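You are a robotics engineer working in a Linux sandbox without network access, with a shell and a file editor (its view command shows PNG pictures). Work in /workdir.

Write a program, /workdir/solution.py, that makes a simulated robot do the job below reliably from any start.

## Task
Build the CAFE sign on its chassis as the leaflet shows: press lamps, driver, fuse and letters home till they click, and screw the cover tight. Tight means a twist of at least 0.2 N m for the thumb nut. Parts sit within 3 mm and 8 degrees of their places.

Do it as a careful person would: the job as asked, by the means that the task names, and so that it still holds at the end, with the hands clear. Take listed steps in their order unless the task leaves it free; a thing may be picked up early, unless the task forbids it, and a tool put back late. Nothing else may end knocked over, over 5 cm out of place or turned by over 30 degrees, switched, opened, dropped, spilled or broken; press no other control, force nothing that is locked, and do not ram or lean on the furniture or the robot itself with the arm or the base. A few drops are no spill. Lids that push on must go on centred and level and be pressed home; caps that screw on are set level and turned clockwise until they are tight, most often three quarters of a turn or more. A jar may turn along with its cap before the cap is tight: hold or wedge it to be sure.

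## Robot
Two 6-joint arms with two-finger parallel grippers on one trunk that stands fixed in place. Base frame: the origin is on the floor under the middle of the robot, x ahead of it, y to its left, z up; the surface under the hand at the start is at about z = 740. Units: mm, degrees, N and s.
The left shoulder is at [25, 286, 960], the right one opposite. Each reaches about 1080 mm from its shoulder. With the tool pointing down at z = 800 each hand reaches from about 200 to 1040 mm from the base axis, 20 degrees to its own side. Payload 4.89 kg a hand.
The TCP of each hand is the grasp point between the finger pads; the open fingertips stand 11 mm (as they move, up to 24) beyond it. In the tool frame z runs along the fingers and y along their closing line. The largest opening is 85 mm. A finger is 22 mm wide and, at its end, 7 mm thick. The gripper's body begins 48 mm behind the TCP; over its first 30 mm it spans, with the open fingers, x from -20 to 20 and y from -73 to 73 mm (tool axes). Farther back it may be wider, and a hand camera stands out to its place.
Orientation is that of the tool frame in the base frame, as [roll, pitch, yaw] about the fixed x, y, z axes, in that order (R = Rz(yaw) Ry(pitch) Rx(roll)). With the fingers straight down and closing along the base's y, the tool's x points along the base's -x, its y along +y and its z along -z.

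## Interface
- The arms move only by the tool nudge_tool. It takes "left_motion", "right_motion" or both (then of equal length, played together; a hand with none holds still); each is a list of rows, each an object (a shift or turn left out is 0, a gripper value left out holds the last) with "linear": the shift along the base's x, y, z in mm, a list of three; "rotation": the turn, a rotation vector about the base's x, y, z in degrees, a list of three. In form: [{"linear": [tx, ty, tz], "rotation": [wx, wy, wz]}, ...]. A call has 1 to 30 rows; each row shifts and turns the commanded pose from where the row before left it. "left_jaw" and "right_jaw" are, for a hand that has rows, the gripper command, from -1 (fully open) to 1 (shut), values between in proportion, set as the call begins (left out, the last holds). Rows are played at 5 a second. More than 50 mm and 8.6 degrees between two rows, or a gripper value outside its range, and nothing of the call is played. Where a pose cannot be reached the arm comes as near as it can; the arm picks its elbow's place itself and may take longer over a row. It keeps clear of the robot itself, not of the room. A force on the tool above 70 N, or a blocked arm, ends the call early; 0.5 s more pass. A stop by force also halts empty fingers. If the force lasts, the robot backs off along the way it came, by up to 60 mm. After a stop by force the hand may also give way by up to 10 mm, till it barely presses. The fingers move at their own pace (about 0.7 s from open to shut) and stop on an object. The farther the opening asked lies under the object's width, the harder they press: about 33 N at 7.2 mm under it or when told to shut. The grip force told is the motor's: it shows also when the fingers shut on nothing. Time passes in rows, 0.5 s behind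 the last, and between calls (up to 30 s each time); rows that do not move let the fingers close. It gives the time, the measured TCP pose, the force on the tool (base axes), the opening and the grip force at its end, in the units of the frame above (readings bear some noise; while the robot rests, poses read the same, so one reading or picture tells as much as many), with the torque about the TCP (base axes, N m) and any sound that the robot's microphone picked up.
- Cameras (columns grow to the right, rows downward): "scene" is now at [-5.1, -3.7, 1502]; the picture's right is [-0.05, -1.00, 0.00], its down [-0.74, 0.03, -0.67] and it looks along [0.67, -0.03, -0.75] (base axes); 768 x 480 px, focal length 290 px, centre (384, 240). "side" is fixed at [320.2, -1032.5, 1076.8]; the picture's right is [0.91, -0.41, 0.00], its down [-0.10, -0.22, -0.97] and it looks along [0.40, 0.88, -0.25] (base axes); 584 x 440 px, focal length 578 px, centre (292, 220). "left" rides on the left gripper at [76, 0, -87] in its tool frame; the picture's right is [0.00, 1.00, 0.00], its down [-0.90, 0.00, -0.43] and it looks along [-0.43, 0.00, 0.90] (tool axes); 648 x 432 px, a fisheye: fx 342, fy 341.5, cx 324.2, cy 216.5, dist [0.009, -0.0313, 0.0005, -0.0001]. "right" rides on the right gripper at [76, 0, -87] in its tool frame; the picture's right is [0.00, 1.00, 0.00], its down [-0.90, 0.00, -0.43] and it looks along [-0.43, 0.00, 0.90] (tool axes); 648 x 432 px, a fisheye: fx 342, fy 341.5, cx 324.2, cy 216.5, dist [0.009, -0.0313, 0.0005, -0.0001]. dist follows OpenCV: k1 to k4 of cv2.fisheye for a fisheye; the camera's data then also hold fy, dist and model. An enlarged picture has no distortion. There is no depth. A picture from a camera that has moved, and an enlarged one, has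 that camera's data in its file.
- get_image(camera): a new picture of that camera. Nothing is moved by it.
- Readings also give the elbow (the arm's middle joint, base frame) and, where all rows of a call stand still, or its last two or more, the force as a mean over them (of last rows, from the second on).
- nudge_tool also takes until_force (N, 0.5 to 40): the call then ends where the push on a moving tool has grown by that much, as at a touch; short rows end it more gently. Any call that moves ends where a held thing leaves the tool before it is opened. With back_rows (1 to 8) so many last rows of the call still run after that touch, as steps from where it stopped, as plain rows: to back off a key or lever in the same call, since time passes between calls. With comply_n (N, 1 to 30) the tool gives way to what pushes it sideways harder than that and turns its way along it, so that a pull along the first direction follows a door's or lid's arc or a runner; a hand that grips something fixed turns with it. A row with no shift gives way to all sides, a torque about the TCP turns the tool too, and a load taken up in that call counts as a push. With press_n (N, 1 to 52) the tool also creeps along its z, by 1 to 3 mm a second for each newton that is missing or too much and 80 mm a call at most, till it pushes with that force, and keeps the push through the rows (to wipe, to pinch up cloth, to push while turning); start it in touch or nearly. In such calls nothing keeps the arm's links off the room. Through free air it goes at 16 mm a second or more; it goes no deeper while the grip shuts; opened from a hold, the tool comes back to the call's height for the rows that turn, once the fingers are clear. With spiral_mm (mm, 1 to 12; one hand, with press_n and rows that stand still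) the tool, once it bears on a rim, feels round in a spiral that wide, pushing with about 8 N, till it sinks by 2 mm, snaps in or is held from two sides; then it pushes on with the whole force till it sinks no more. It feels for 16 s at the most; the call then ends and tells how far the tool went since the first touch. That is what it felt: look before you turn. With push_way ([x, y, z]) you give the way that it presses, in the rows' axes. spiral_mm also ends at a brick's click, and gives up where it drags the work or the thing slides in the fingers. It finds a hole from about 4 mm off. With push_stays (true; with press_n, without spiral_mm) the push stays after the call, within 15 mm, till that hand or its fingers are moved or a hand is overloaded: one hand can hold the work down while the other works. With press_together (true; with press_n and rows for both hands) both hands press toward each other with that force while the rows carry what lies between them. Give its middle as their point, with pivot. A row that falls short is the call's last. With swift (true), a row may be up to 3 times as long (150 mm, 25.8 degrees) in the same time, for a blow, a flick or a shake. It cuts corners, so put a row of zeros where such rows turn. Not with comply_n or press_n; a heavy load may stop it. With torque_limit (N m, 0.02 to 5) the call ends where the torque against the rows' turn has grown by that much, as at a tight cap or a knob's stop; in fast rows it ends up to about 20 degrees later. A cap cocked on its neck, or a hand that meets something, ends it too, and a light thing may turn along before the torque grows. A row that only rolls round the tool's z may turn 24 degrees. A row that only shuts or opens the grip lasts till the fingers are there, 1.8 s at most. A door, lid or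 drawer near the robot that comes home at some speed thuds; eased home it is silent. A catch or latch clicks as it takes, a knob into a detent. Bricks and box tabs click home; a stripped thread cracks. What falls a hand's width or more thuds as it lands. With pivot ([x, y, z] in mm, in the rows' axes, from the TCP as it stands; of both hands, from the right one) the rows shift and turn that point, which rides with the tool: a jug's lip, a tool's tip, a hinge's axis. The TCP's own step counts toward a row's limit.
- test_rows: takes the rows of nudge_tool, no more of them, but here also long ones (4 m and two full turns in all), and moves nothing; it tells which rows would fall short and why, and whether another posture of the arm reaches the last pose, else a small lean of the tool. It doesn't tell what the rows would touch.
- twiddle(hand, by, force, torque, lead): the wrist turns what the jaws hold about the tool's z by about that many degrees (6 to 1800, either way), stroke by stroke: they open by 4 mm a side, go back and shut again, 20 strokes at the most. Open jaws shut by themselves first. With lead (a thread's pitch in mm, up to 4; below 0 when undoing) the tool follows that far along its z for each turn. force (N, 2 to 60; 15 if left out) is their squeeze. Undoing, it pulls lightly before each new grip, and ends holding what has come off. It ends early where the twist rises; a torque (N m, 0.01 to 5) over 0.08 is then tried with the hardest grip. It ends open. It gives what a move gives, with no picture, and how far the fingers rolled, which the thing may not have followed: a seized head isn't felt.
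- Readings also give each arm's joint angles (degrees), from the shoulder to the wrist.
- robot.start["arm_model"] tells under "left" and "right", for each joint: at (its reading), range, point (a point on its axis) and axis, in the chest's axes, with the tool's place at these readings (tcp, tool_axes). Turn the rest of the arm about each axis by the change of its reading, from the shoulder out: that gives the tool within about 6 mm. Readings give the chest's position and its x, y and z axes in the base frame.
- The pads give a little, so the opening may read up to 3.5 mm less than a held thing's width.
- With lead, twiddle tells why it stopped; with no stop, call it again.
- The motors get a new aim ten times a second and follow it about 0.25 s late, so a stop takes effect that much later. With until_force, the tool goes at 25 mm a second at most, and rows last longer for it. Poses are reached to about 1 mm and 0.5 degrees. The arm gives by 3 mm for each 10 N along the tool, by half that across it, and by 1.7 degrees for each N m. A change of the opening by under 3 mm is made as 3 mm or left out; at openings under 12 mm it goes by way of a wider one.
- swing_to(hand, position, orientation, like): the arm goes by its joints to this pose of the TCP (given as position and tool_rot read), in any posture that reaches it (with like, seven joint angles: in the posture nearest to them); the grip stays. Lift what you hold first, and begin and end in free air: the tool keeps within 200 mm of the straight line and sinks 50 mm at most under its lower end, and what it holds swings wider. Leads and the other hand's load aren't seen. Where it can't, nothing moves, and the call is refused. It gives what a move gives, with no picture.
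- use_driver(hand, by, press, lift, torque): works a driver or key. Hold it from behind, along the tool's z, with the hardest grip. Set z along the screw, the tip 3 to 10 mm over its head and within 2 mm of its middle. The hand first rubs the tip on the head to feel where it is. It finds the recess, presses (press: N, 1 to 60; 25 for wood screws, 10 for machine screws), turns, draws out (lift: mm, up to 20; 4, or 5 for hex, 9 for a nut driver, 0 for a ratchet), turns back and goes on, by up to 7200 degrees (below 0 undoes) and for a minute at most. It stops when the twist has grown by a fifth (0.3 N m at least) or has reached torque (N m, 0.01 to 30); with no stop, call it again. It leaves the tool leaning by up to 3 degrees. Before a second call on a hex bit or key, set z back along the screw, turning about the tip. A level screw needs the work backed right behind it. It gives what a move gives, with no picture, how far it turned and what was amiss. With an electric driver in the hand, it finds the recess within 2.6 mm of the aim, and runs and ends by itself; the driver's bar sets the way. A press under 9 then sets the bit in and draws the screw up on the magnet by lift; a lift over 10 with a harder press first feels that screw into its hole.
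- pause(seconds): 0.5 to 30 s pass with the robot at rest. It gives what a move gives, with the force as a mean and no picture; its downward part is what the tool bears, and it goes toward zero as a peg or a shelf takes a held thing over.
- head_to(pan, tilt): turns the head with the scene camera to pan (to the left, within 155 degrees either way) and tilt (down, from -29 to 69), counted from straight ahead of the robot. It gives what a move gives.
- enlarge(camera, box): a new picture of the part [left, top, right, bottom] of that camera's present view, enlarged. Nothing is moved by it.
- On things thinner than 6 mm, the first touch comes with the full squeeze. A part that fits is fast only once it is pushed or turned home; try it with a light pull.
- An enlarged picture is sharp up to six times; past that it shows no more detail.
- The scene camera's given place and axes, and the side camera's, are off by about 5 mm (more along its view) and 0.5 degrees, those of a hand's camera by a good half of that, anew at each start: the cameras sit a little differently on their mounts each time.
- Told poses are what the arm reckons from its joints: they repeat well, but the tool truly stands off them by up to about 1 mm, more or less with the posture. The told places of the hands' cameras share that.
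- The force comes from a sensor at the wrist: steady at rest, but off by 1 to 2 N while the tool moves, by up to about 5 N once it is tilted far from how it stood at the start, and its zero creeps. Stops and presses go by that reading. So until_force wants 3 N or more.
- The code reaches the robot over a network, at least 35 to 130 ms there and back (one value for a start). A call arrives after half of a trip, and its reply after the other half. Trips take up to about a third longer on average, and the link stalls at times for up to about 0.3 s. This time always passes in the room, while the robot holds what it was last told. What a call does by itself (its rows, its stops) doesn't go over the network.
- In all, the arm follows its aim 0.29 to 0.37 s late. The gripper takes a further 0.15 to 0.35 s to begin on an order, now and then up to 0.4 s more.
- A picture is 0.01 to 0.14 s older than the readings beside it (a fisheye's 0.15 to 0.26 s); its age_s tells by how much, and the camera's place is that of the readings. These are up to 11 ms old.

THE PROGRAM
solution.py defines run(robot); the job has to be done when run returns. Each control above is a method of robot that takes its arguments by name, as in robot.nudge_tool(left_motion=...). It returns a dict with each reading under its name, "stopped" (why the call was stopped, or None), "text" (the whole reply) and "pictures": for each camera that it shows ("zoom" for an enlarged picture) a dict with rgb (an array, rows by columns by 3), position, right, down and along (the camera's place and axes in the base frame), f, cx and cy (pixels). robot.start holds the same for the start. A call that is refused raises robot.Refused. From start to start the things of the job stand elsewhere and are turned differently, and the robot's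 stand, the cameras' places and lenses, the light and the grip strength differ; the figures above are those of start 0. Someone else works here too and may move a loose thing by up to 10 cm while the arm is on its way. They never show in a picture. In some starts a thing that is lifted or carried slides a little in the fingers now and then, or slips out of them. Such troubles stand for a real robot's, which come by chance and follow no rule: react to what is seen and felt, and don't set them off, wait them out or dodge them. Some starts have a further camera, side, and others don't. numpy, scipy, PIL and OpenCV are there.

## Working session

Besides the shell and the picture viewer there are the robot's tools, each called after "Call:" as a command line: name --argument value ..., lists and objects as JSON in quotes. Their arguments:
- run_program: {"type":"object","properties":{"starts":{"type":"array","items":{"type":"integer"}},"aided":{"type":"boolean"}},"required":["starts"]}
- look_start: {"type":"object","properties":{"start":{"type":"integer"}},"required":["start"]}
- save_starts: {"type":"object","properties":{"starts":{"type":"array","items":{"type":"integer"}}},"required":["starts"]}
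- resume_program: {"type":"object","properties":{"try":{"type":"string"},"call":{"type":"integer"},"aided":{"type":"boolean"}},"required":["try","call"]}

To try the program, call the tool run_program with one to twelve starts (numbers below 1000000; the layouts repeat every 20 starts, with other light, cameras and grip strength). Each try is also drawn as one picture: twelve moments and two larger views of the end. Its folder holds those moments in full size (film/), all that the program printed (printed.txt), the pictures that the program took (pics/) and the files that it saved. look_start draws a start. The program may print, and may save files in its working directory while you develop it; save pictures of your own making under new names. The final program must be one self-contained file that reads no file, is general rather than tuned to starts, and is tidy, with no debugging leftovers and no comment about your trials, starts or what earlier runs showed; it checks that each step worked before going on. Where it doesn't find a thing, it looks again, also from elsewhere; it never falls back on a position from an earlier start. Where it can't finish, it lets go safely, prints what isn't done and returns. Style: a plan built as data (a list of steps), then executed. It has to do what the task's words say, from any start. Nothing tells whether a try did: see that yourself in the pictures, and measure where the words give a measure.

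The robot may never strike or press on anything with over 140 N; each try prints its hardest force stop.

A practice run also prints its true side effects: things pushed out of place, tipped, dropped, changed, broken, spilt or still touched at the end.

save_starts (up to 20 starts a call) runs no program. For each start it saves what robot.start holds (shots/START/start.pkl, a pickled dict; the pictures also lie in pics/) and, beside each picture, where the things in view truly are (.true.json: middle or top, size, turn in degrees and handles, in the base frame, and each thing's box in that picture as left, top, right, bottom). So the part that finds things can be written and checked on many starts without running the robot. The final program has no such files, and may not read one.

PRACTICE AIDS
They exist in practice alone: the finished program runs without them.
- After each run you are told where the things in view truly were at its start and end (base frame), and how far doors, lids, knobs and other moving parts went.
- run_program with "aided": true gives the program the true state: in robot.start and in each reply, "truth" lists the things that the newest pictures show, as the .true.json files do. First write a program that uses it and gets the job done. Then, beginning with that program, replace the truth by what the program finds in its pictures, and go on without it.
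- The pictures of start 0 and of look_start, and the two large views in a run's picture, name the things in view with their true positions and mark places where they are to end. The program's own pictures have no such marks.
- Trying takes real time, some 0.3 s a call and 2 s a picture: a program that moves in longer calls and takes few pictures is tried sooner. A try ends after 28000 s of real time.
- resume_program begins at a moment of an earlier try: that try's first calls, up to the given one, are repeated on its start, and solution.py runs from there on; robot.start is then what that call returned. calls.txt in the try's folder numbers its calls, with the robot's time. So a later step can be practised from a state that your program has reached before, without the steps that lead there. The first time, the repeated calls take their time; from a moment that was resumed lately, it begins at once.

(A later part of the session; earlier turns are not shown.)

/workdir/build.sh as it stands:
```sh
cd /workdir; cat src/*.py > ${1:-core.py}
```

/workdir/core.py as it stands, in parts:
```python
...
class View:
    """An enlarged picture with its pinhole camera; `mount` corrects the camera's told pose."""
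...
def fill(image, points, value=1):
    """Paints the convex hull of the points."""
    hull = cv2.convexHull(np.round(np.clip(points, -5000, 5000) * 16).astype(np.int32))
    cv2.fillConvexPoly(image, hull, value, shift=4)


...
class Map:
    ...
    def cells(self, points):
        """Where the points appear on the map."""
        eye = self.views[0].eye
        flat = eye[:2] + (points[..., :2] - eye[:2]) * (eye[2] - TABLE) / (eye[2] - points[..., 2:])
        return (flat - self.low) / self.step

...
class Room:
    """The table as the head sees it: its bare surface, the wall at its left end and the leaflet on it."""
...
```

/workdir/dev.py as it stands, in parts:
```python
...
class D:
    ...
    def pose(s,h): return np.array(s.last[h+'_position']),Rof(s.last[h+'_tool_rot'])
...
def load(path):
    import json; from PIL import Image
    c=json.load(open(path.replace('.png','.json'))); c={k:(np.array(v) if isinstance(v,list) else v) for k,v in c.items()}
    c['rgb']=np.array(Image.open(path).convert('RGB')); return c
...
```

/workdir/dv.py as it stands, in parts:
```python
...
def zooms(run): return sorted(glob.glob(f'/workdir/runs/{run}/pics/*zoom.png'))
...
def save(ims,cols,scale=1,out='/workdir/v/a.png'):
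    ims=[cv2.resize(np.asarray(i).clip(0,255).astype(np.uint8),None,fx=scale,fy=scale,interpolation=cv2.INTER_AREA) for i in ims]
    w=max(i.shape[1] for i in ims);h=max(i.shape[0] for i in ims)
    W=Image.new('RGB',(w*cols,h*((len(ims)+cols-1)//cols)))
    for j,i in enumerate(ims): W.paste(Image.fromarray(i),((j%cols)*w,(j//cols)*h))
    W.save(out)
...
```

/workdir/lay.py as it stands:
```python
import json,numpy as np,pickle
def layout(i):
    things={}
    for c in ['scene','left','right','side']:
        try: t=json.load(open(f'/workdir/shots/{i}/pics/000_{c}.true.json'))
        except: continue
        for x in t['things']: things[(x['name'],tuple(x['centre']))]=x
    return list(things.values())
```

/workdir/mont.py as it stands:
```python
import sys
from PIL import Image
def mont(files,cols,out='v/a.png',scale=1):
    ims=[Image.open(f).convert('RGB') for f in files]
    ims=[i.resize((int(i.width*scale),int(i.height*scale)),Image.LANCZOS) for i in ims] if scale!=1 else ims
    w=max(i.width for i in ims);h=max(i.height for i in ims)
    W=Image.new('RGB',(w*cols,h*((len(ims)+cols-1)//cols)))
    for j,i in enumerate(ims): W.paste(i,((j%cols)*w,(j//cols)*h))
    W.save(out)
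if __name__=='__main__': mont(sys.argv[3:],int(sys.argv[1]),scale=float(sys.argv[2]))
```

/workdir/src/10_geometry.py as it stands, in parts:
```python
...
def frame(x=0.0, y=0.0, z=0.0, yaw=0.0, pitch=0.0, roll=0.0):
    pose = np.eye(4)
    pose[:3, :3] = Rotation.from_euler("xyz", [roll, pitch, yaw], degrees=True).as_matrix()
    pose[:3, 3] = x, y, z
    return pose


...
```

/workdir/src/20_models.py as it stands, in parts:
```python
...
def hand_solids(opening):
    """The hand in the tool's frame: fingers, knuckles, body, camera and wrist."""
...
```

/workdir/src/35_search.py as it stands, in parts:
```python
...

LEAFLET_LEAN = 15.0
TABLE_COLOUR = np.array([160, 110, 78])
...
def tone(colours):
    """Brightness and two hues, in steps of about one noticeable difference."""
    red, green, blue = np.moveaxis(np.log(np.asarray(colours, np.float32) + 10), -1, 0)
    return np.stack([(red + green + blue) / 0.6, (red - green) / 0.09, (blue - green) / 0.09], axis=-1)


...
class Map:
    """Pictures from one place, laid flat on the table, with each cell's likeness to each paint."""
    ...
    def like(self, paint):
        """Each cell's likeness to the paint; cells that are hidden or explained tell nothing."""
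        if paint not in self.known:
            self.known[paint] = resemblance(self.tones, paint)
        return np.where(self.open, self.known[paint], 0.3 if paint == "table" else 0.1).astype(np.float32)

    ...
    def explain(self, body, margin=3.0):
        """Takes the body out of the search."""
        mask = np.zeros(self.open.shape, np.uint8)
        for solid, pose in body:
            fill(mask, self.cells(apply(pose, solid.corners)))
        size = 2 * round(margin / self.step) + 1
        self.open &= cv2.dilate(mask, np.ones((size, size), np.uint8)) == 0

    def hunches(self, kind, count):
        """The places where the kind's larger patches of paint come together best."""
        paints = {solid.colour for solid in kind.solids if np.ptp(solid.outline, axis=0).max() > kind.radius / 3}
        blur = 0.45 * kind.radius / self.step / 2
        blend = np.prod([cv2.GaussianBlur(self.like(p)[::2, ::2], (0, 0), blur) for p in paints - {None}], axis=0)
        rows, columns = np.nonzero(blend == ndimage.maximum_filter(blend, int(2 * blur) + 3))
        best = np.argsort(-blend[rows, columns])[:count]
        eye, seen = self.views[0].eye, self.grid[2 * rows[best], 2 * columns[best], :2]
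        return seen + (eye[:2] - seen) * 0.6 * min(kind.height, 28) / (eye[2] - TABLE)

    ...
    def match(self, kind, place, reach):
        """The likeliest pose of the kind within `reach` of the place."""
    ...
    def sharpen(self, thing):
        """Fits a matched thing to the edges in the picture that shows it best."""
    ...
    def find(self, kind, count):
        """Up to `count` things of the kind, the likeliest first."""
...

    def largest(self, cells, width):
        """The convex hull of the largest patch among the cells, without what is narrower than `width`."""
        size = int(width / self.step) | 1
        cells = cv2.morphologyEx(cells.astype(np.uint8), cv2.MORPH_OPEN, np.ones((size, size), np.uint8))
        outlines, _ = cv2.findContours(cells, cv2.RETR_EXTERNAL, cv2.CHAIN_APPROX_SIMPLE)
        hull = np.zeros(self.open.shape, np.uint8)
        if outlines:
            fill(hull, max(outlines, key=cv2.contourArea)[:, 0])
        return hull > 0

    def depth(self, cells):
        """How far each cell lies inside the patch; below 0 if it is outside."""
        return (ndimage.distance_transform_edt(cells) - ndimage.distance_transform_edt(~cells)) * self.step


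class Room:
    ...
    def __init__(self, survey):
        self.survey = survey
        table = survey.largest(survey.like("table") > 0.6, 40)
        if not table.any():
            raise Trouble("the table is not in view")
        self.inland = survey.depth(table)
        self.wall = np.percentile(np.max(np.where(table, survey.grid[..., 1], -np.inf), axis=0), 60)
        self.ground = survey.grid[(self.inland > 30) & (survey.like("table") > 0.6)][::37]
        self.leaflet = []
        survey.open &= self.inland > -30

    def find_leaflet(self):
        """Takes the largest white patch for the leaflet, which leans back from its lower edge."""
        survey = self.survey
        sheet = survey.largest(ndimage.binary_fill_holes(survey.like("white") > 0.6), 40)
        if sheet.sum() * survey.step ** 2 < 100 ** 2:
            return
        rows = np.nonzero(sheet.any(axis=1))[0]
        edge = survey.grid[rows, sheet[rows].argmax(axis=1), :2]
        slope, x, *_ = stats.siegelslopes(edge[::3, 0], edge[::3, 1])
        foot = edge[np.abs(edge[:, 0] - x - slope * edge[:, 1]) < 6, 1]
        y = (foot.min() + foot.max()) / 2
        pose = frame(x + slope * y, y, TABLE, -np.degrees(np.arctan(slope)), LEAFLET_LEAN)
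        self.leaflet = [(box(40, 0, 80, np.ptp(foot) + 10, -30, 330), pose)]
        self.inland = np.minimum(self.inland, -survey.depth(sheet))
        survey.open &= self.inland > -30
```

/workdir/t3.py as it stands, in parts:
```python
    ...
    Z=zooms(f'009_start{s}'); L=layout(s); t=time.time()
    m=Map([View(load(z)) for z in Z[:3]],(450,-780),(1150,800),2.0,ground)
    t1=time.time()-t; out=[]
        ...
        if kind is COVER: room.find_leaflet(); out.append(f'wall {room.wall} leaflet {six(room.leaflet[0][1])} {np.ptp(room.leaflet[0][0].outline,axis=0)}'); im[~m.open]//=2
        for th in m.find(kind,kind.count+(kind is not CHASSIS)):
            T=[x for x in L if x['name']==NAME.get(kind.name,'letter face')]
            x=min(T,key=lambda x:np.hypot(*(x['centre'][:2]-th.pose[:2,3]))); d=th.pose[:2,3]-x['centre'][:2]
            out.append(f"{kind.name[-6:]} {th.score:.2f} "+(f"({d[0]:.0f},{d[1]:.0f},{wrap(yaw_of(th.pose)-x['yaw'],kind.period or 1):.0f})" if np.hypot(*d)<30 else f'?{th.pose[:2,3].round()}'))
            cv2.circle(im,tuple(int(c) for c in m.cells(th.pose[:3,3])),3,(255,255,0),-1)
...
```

View /workdir/v/a.png

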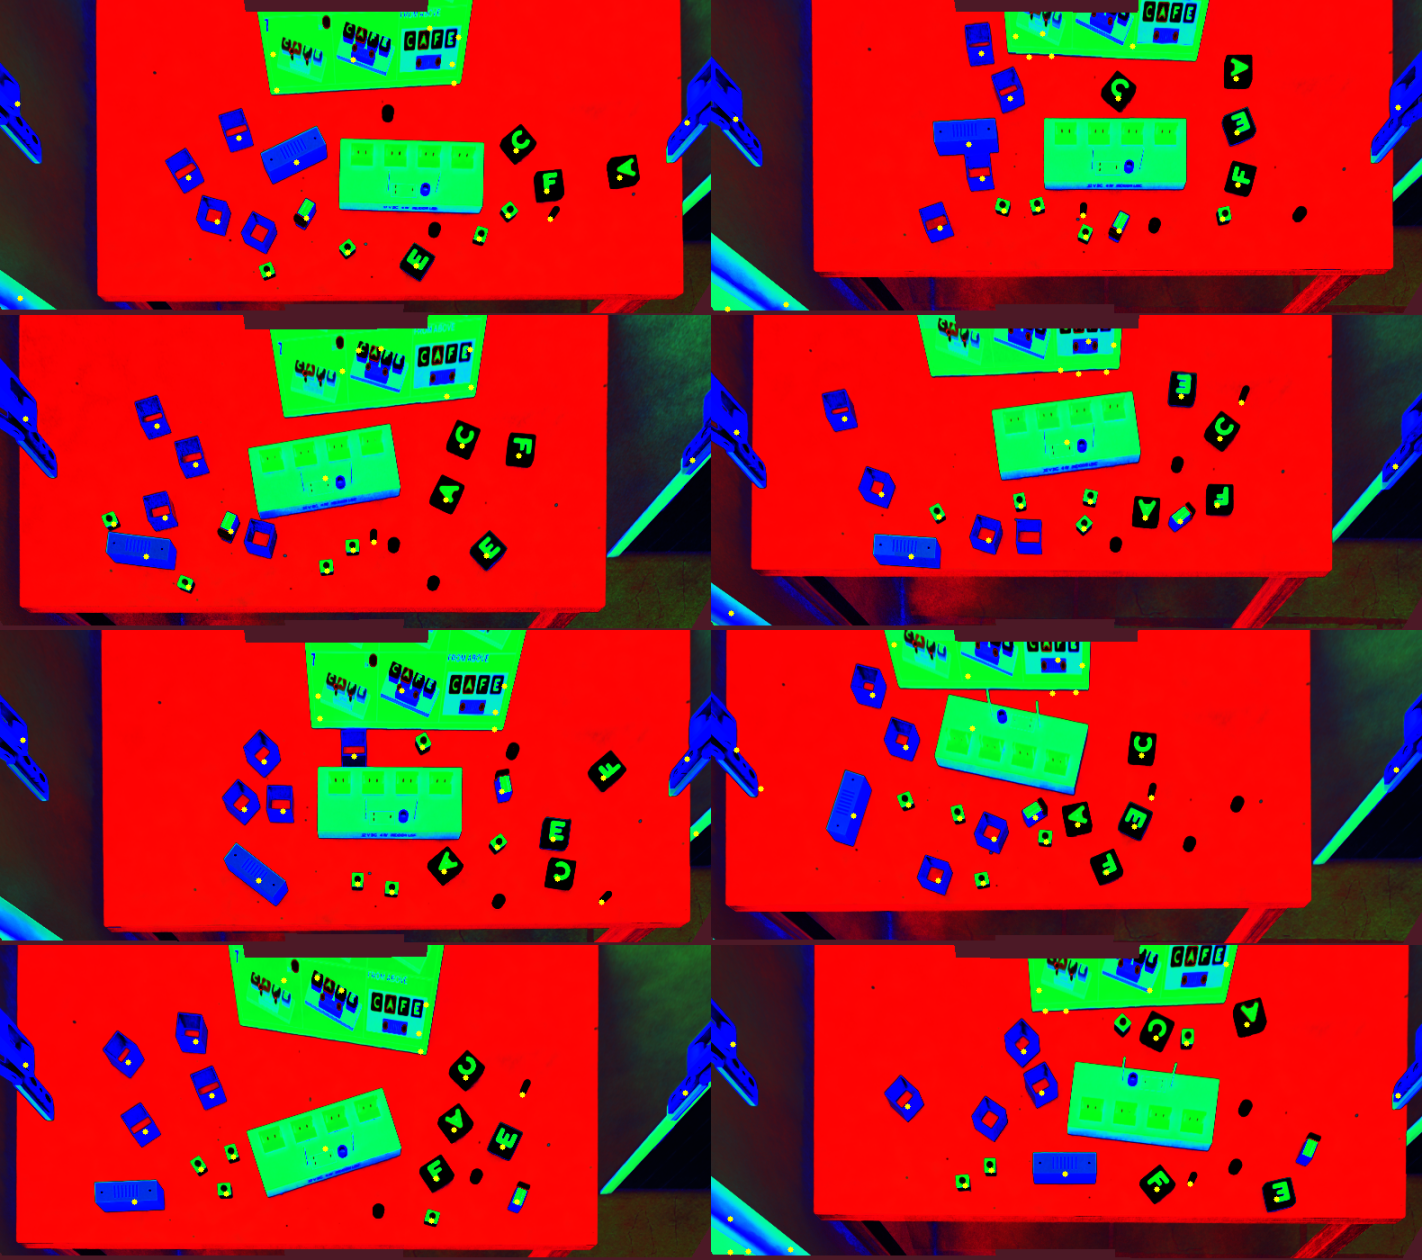

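```bash
cd /workdir; python - <<'E'
s=open('src/35_search.py').read()
s=s.replace('survey.largest(ndimage.binary_fill_holes(survey.like("white") > 0.6), 40)','survey.largest(survey.like("white") > 0.5, 6)').replace('.max() > kind.radius / 3}','.max() > 8}').replace('LEAN = 15','LEAN = 22')
open('src/35_search.py','w').write(s)
s=open('t3.py').read()
s=s.replace("2.0,ground)","2.0,ground,[(x,frame(380,y,1150,180,0,180)) for y in (380,-380) for x in hand_solids(85)])")
open('t3.py','w').write(s)
E
sh build.sh; python t3.py
```

```text
0 0.4 5.0 hassis 0.91 (2,9,1); wall 584.0 leaflet [950.73 -13.   740.     3.22  22.    -0.  ] [ 80. 432.]; cover 0.86 (1,10,0); tter C 0.83 (1,10,0); tter A 0.77 (1,12,1); tter F 0.75 (1,10,1); tter E 0.77 (1,8,2); collar 0.85 (0,12,-0); collar 0.84 (-0,11,0); collar 0.82 (-0,11,0); collar 0.82 (1,10,0); driver 0.76 (1,10,1); lamp 0.78 (1,8,-0); lamp 0.78 (-0,9,-0); lamp 0.76 (1,9,1); lamp 0.76 (1,8,1); nut 0.73 ?[ 629. -164.]; nut 0.70 ?[884. -62.]; fuse 0.82 (1,9,-0)
2 0.3 4.7 hassis 0.90 (6,9,2); wall 574.0 leaflet [1021.79  -71.    740.     -2.39   22.     -0.  ] [ 80. 428.]; cover 0.83 (3,6,1); tter C 0.80 (4,9,0); tter A 0.73 (5,11,-1); tter F 0.77 (6,9,-2); tter E 0.77 (5,11,0); collar 0.83 (4,4,1); collar 0.81 (3,7,-0); collar 0.79 (3,7,2); collar 0.75 (4,5,1); driver 0.72 (6,6,0); lamp 0.81 (4,6,0); lamp 0.77 (4,5,0); lamp 0.77 (6,10,0); lamp 0.76 (5,7,2); nut 0.71 ?[ 639. -184.]; nut 0.68 ?[ 664. -502.]; fuse 0.79 (5,7,-0)
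4 0.3 4.8 hassis 0.91 (10,-12,1); wall 754.0 leaflet [944.33 -45.   740.     6.34  22.     0.  ] [ 80. 436.]; cover 0.83 (8,-13,-0); tter C 0.79 (12,-15,0); tter A 0.79 (10,-14,-0); tter F 0.74 (12,-17,-0); tter E 0.76 (9,-14,0); collar 0.79 (9,-13,0); collar 0.77 (9,-13,0); collar 0.77 (8,-13,1); collar 0.74 (8,-12,-0); driver 0.73 (9,-11,1); lamp 0.81 (9,-12,-0); lamp 0.78 (8,-12,-1); lamp 0.73 (7,-12,0); lamp 0.72 (8,-13,-0); nut 0.74 ?[ 545. -162.]; nut 0.73 ?[629. -75.]; fuse 0.78 (9,-13,-0)
6 0.2 4.7 hassis 0.90 (-13,-5,-2); wall 706.0 leaflet [1020.62  101.    740.      2.39   22.      0.  ] [ 80. 428.]; cover 0.87 (-10,-8,-1); tter C 0.80 (-16,-3,-0); tter A 0.76 (-13,-4,-1); tter F 0.76 (-14,-3,-1); tter E 0.72 (-18,-3,1); collar 0.84 (-12,-9,-1); collar 0.81 (-10,-6,0); collar 0.79 (-11,-7,1); collar 0.79 (-15,-11,1); driver 0.76 (-12,-3,-1); lamp 0.75 (-13,-5,0); lamp 0.75 (-11,-8,1); lamp 0.74 (-12,-7,0); lamp 0.71 (-12,-5,-0); nut 0.73 ?[630. -99.]; nut 0.64 ?[ 806. -234.]; fuse 0.80 (-17,-3,-0)
8 0.2 4.8 hassis 0.89 (5,1,0); wall 572.0 leaflet [ 930. -107.  740.    0.   22.    0.] [ 80. 436.]; cover 0.87 (0,1,0); tter C 0.82 (5,-2,-0); tter A 0.81 (4,-0,0); tter F 0.81 (9,-2,0); tter E 0.76 (6,-2,-0); collar 0.84 (1,2,0); collar 0.83 (0,1,0); collar 0.81 (2,2,1); collar 0.58 (7,1,0); driver 0.78 (6,-2,0); lamp 0.80 (2,0,1); lamp 0.79 (5,1,1); lamp 0.78 (1,0,0); lamp 0.78 (5,-0,1); nut 0.73 ?[ 539. -305.]; nut 0.67 ?[ 868. -336.]; fuse 0.84 (6,-3,0)
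9 0.2 4.8 hassis 0.60 ?[1028.  228.]; wall 766.0 leaflet [817.13 146.   740.   -11.59  22.     0.  ] [ 80. 306.]; cover 0.85 (-5,-2,0); tter C 0.79 (-0,-0,0); tter A 0.79 (-1,-0,0); tter F 0.78 (-1,-1,-0); tter E 0.74 (-0,-1,0); collar 0.83 (-3,-1,0); collar 0.83 (-5,-0,-1); collar 0.80 (-2,-0,1); collar 0.80 (-8,-2,3); driver 0.78 (-2,0,-2); lamp 0.78 (-5,-1,-0); lamp 0.77 (-3,-0,0); lamp 0.75 (-2,-1,1); lamp 0.75 (-2,-1,0); nut 0.71 ?[ 664. -261.]; nut 0.67 ?[ 752. -365.]; fuse 0.81 (-0,-1,0)
13 0.2 4.8 hassis 0.91 (-9,-2,1); wall 762.0 leaflet [937.94  59.   740.    -8.93  22.     0.  ] [ 80. 424.]; cover 0.87 (-7,-6,-0); tter C 0.81 (-12,-1,1); tter A 0.77 (-11,-1,-0); tter F 0.78 (-10,-1,-0); tter E 0.78 (-11,-1,-1); collar 0.84 (-8,-6,0); collar 0.83 (-10,-5,-1); collar 0.82 (-10,-7,-2); collar 0.77 (-10,-6,1); driver 0.77 (-10,0,-1); lamp 0.77 (-9,-4,0); lamp 0.77 (-9,-5,0); lamp 0.74 (-9,-4,-1); lamp 0.74 (-9,-1,-0); nut 0.74 ?[550. -41.]; nut 0.73 ?[ 626. -256.]; fuse 0.82 (-11,0,0)Traceback (most recent call last):
  File "/workdir/t3.py", line 14, in <module>
    if kind is COVER: room.find_leaflet(); out.append(f'wall {room.wall} leaflet {six(room.leaflet[0][1])} {np.ptp(room.leaflet[0][0].outline,axis=0)}'); im[~m.open]//=2
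                                                                                      ~~~~~~~~~~~~^^^
IndexError: list index out of range
```

View /workdir/v/a.png

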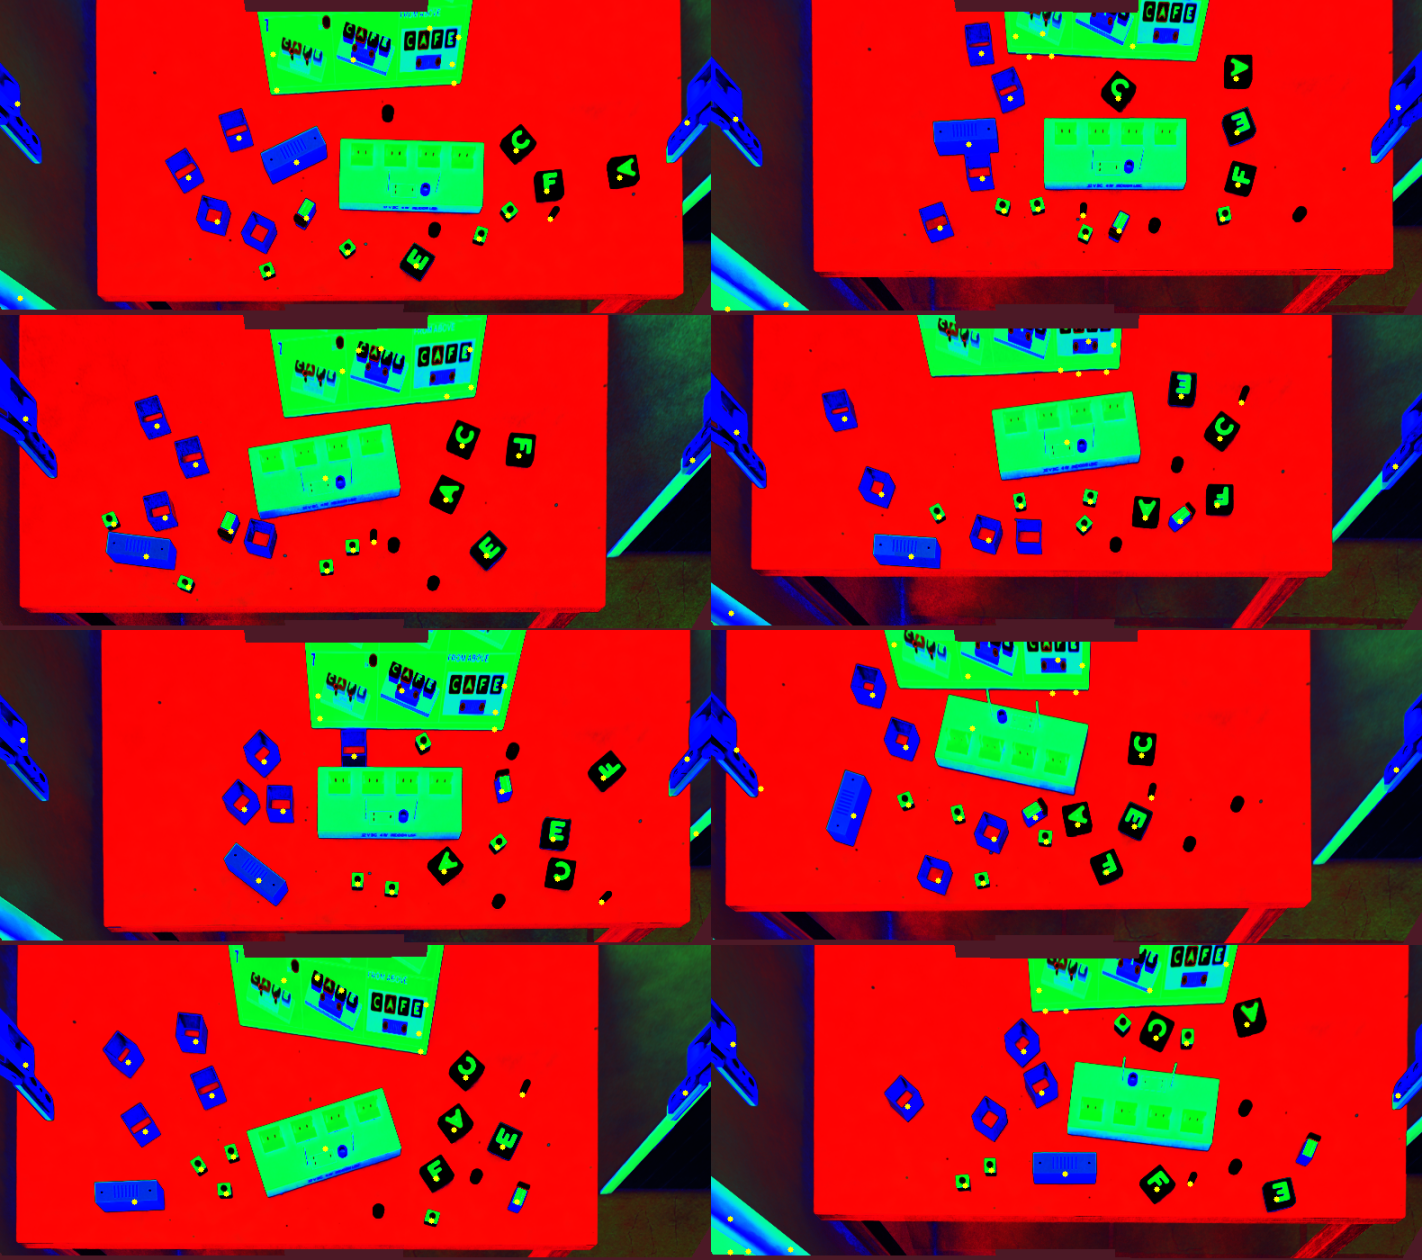

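```bash
cd /workdir; python - <<'E'
s=open('src/35_search.py').read()
s=s.replace('survey.largest(survey.like("white") > 0.5, 6)','survey.largest(ndimage.binary_closing(survey.like("white") > 0.5, iterations=2), 6)')
s=s.replace("self.inland = np.minimum(self.inland, -survey.depth(sheet))","sheet &= survey.grid[..., 0] > x + slope * survey.grid[..., 1]\n        self.inland = np.minimum(self.inland, -survey.depth(sheet))")
open('src/35_search.py','w').write(s)
s=open('t3.py').read()
s=s.replace("for th in m.find(kind,kind.count+(kind is not CHASSIS)):","""if kind is CHASSIS:
            c=Map(m.views,(450,-780),(1150,800),5.0,ground).match(CHASSIS,np.array([780.,0]),400); c=m.sharpen(m.match(CHASSIS,c.pose[:2,3],30)); m.explain(c.body)
        for th in ([c] if kind is CHASSIS else m.find(kind,kind.count+1)):""").replace("""out.append(f"{kind.name[-6:]}""","""(th.score<.7 or kind is CHASSIS) and out.append(f"{kind.name[-6:]}""")
open('t3.py','w').write(s)
E
sh build.sh; python t3.py && echo ok
```

```text
0 0.4 3.8 hassis 0.91 (1,9,0); wall 584.0 leaflet [950.73 -13.   740.     3.22  22.    -0.  ] [ 80. 432.]
2 0.3 3.6 hassis 0.90 (6,9,1); wall 574.0 leaflet [1021.71  -71.    740.     -2.39   22.     -0.  ] [ 80. 428.]; nut 0.68 ?[ 664. -502.]
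4 0.3 3.7 hassis 0.91 (10,-13,1); wall 754.0 leaflet [944.33 -45.   740.     6.34  22.     0.  ] [ 80. 436.]
6 0.3 3.7 hassis 0.89 (-13,-5,-2); wall 706.0 leaflet [1020.62  101.    740.      2.39   22.      0.  ] [ 80. 428.]; nut 0.64 ?[ 806. -234.]
8 0.2 3.4 hassis 0.90 (4,1,0); wall 572.0 leaflet [ 930. -107.  740.    0.   22.    0.] [ 80. 436.]; collar 0.58 (7,1,0); nut 0.67 ?[ 868. -336.]
9 0.2 3.4 hassis 0.89 (-3,0,-1); wall 766.0 leaflet [1018.  169.  740.    0.   22.    0.] [ 80. 428.]; nut 0.67 ?[ 752. -365.]
13 0.2 3.4 hassis 0.91 (-8,-3,-0); wall 762.0 leaflet [937.94  59.   740.    -8.93  22.     0.  ] [ 80. 424.]Traceback (most recent call last):
  File "/workdir/t3.py", line 14, in <module>
    if kind is COVER: room.find_leaflet(); out.append(f'wall {room.wall} leaflet {six(room.leaflet[0][1])} {np.ptp(room.leaflet[0][0].outline,axis=0)}'); im[~m.open]//=2
                                                                                      ~~~~~~~~~~~~^^^
IndexError: list index out of range
```

```bash
cd /workdir; cat > t4.py <<'E'
from dv import *
ground=np.array([[x,y,740.] for x in range(600,900,12) for y in range(-500,500,12)])
Z=zooms('009_start18')
m=Map([View(load(z)) for z in Z[:3]],(450,-780),(1150,800),2.0,ground); r=Room(m)
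w=m.like('white'); f=lambda a:np.dstack([a[::-1,::-1].T*255.]*3)
c=m.cells(np.array([1040.,-100,740])).astype(int); print(m.tones[c[1],c[0]-10:c[0]+11]*[.2,.09,.09])
save([f(w),f(m.open),f(m.largest(ndimage.binary_closing(w>.5,iterations=2),6)),load(Z[1])['rgb']],2)
E
python t4.py | tail -5
```

```text
 [ 5.44659081  0.07206154 -0.04421711]
 [ 5.4474041   0.07368993 -0.04255056]
 [ 5.4493557   0.07662725 -0.04200363]
 [ 5.45066605  0.07757139 -0.04143476]
 [ 5.4506897   0.07669258 -0.0420084 ]]
```

View /workdir/v/a.png

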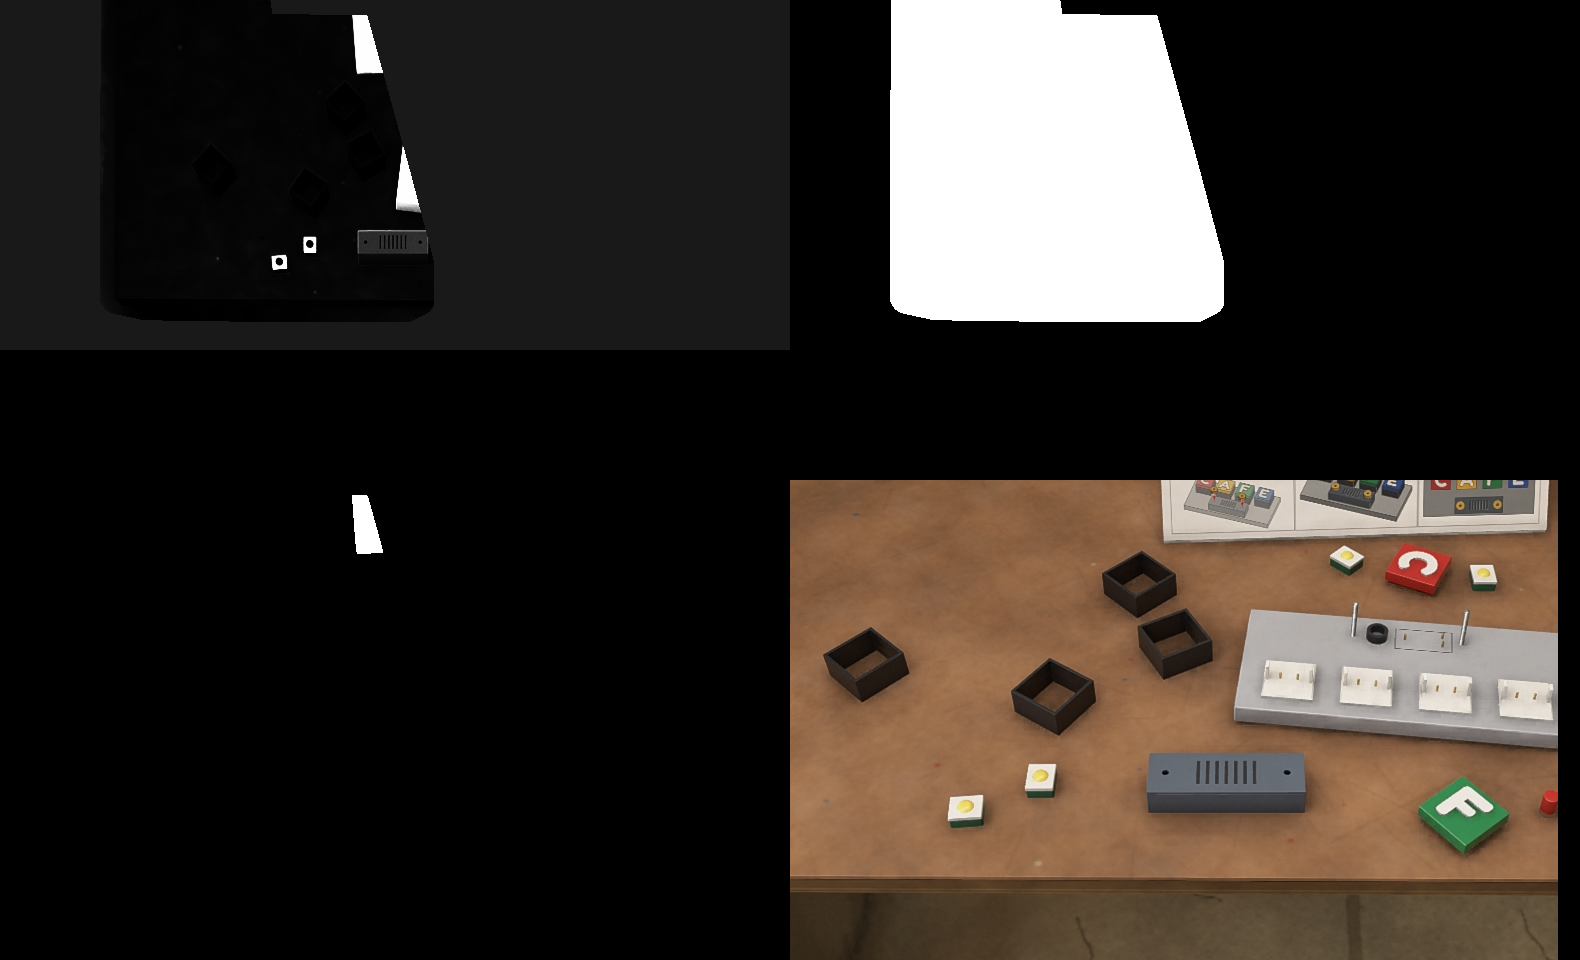

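```bash
cd /workdir; python - <<'E'
s=open('src/35_search.py').read()
a=s.index('    def largest'); b=s.index('    def depth')
s=s[:a]+'''    def patch(self, cells, width, share):
        """The hull of the patches that have this share of the largest one's area, without what is narrower than `width`."""
        size = int(width / self.step) | 1
        cells = cv2.morphologyEx(cells.astype(np.uint8), cv2.MORPH_OPEN, np.ones((size, size), np.uint8))
        outlines, _ = cv2.findContours(cells, cv2.RETR_EXTERNAL, cv2.CHAIN_APPROX_SIMPLE)
        hull = np.zeros(self.open.shape, np.uint8)
        if outlines:
            least = share * max(map(cv2.contourArea, outlines))
            fill(hull, np.vstack([outline[:, 0] for outline in outlines if cv2.contourArea(outline) >= least]))
        return hull > 0

'''+s[b:]
s=s.replace('''table = survey.largest(survey.like("table") > 0.6, 40)''','''lit = survey.tones[..., 0] > tone(0.6 * TABLE_COLOUR)[0]
        table = survey.patch((survey.like("table") > 0.6) & lit, 40, 0.2)''').replace('survey.largest(ndimage.binary_closing(survey.like("white") > 0.5, iterations=2), 6)','survey.patch(ndimage.binary_closing(survey.like("white") > 0.5, iterations=2), 6, 1.0)')
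open('src/35_search.py','w').write(s)
E
sh build.sh; python t3.py && echo ok
```

```text
0 0.5 4.1 hassis 0.91 (1,9,0); wall 584.0 leaflet [950.73 -13.   740.     3.22  22.    -0.  ] [ 80. 432.]
2 0.3 3.7 hassis 0.90 (6,9,1); wall 572.0 leaflet [1021.71  -71.    740.     -2.39   22.     -0.  ] [ 80. 428.]; nut 0.68 ?[ 664. -502.]
4 0.3 3.5 hassis 0.91 (10,-13,1); wall 754.0 leaflet [944.33 -45.   740.     6.34  22.     0.  ] [ 80. 436.]
6 0.2 3.4 hassis 0.89 (-13,-5,-2); wall 706.0 leaflet [1020.62  101.    740.      2.39   22.      0.  ] [ 80. 428.]; nut 0.64 ?[ 806. -234.]
8 0.2 3.4 hassis 0.90 (4,1,0); wall 572.0 leaflet [ 930. -107.  740.    0.   22.    0.] [ 80. 436.]; collar 0.58 (7,1,0); nut 0.67 ?[ 868. -336.]
9 0.2 3.5 hassis 0.89 (-3,0,-1); wall 764.0 leaflet [1018.  169.  740.    0.   22.    0.] [ 80. 428.]; nut 0.67 ?[ 752. -365.]
13 0.3 3.4 hassis 0.91 (-8,-3,-0); wall 762.0 leaflet [937.94  59.   740.    -8.93  22.     0.  ] [ 80. 424.]
18 0.2 3.4 hassis 0.91 (9,-9,-1); wall 570.0 leaflet [1010.91 -129.    740.      2.6    22.      0.  ] [ 80. 440.]; tter A 0.70 (10,-15,-1); nut 0.70 ?[ 776. -383.]
ok
```

View /workdir/v/a.png

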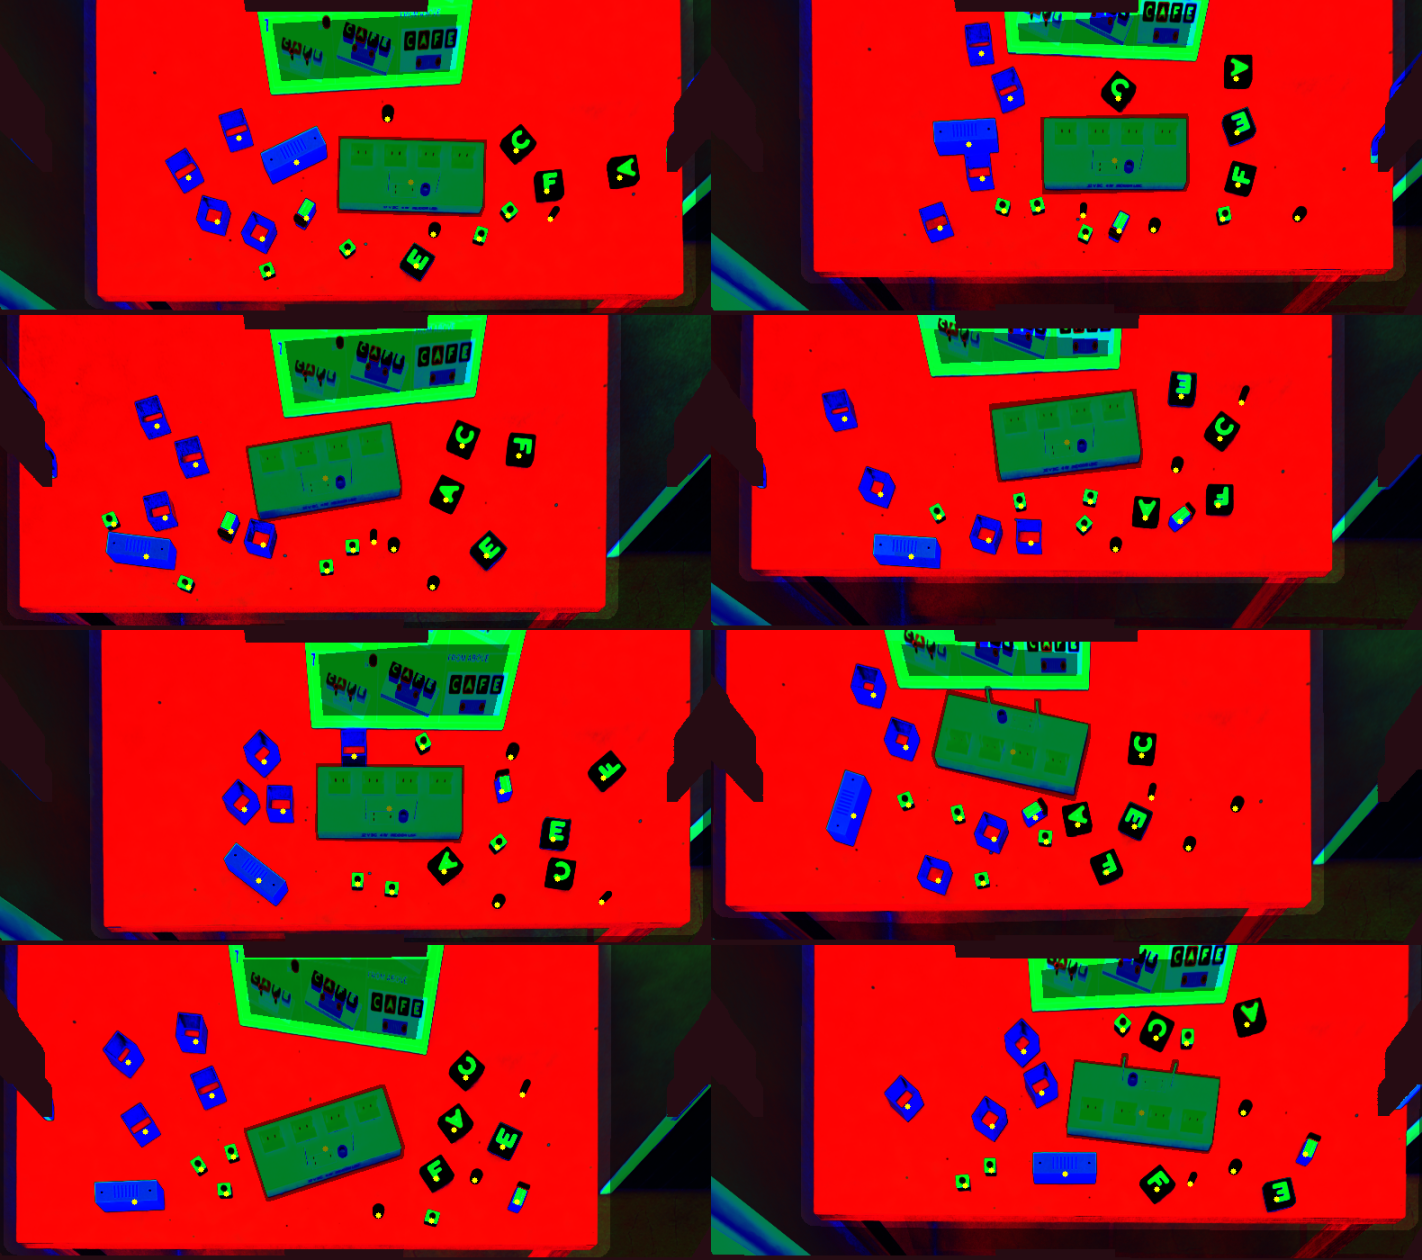

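```bash
cd /workdir; for r in 003_start0 004_start0 008_start20 008_start60 008_start80; do echo $r $(ls runs/$r/pics/*zoom.png | wc -l); done; python mont.py 6 0.4 runs/004_start0/pics/*zoom.png runs/008_start20/pics/*zoom.png runs/008_start60/pics/*zoom.png runs/008_start80/pics/*zoom.png
```

```text
003_start0 6
004_start0 16
008_start20 10
008_start60 12
008_start80 8
```

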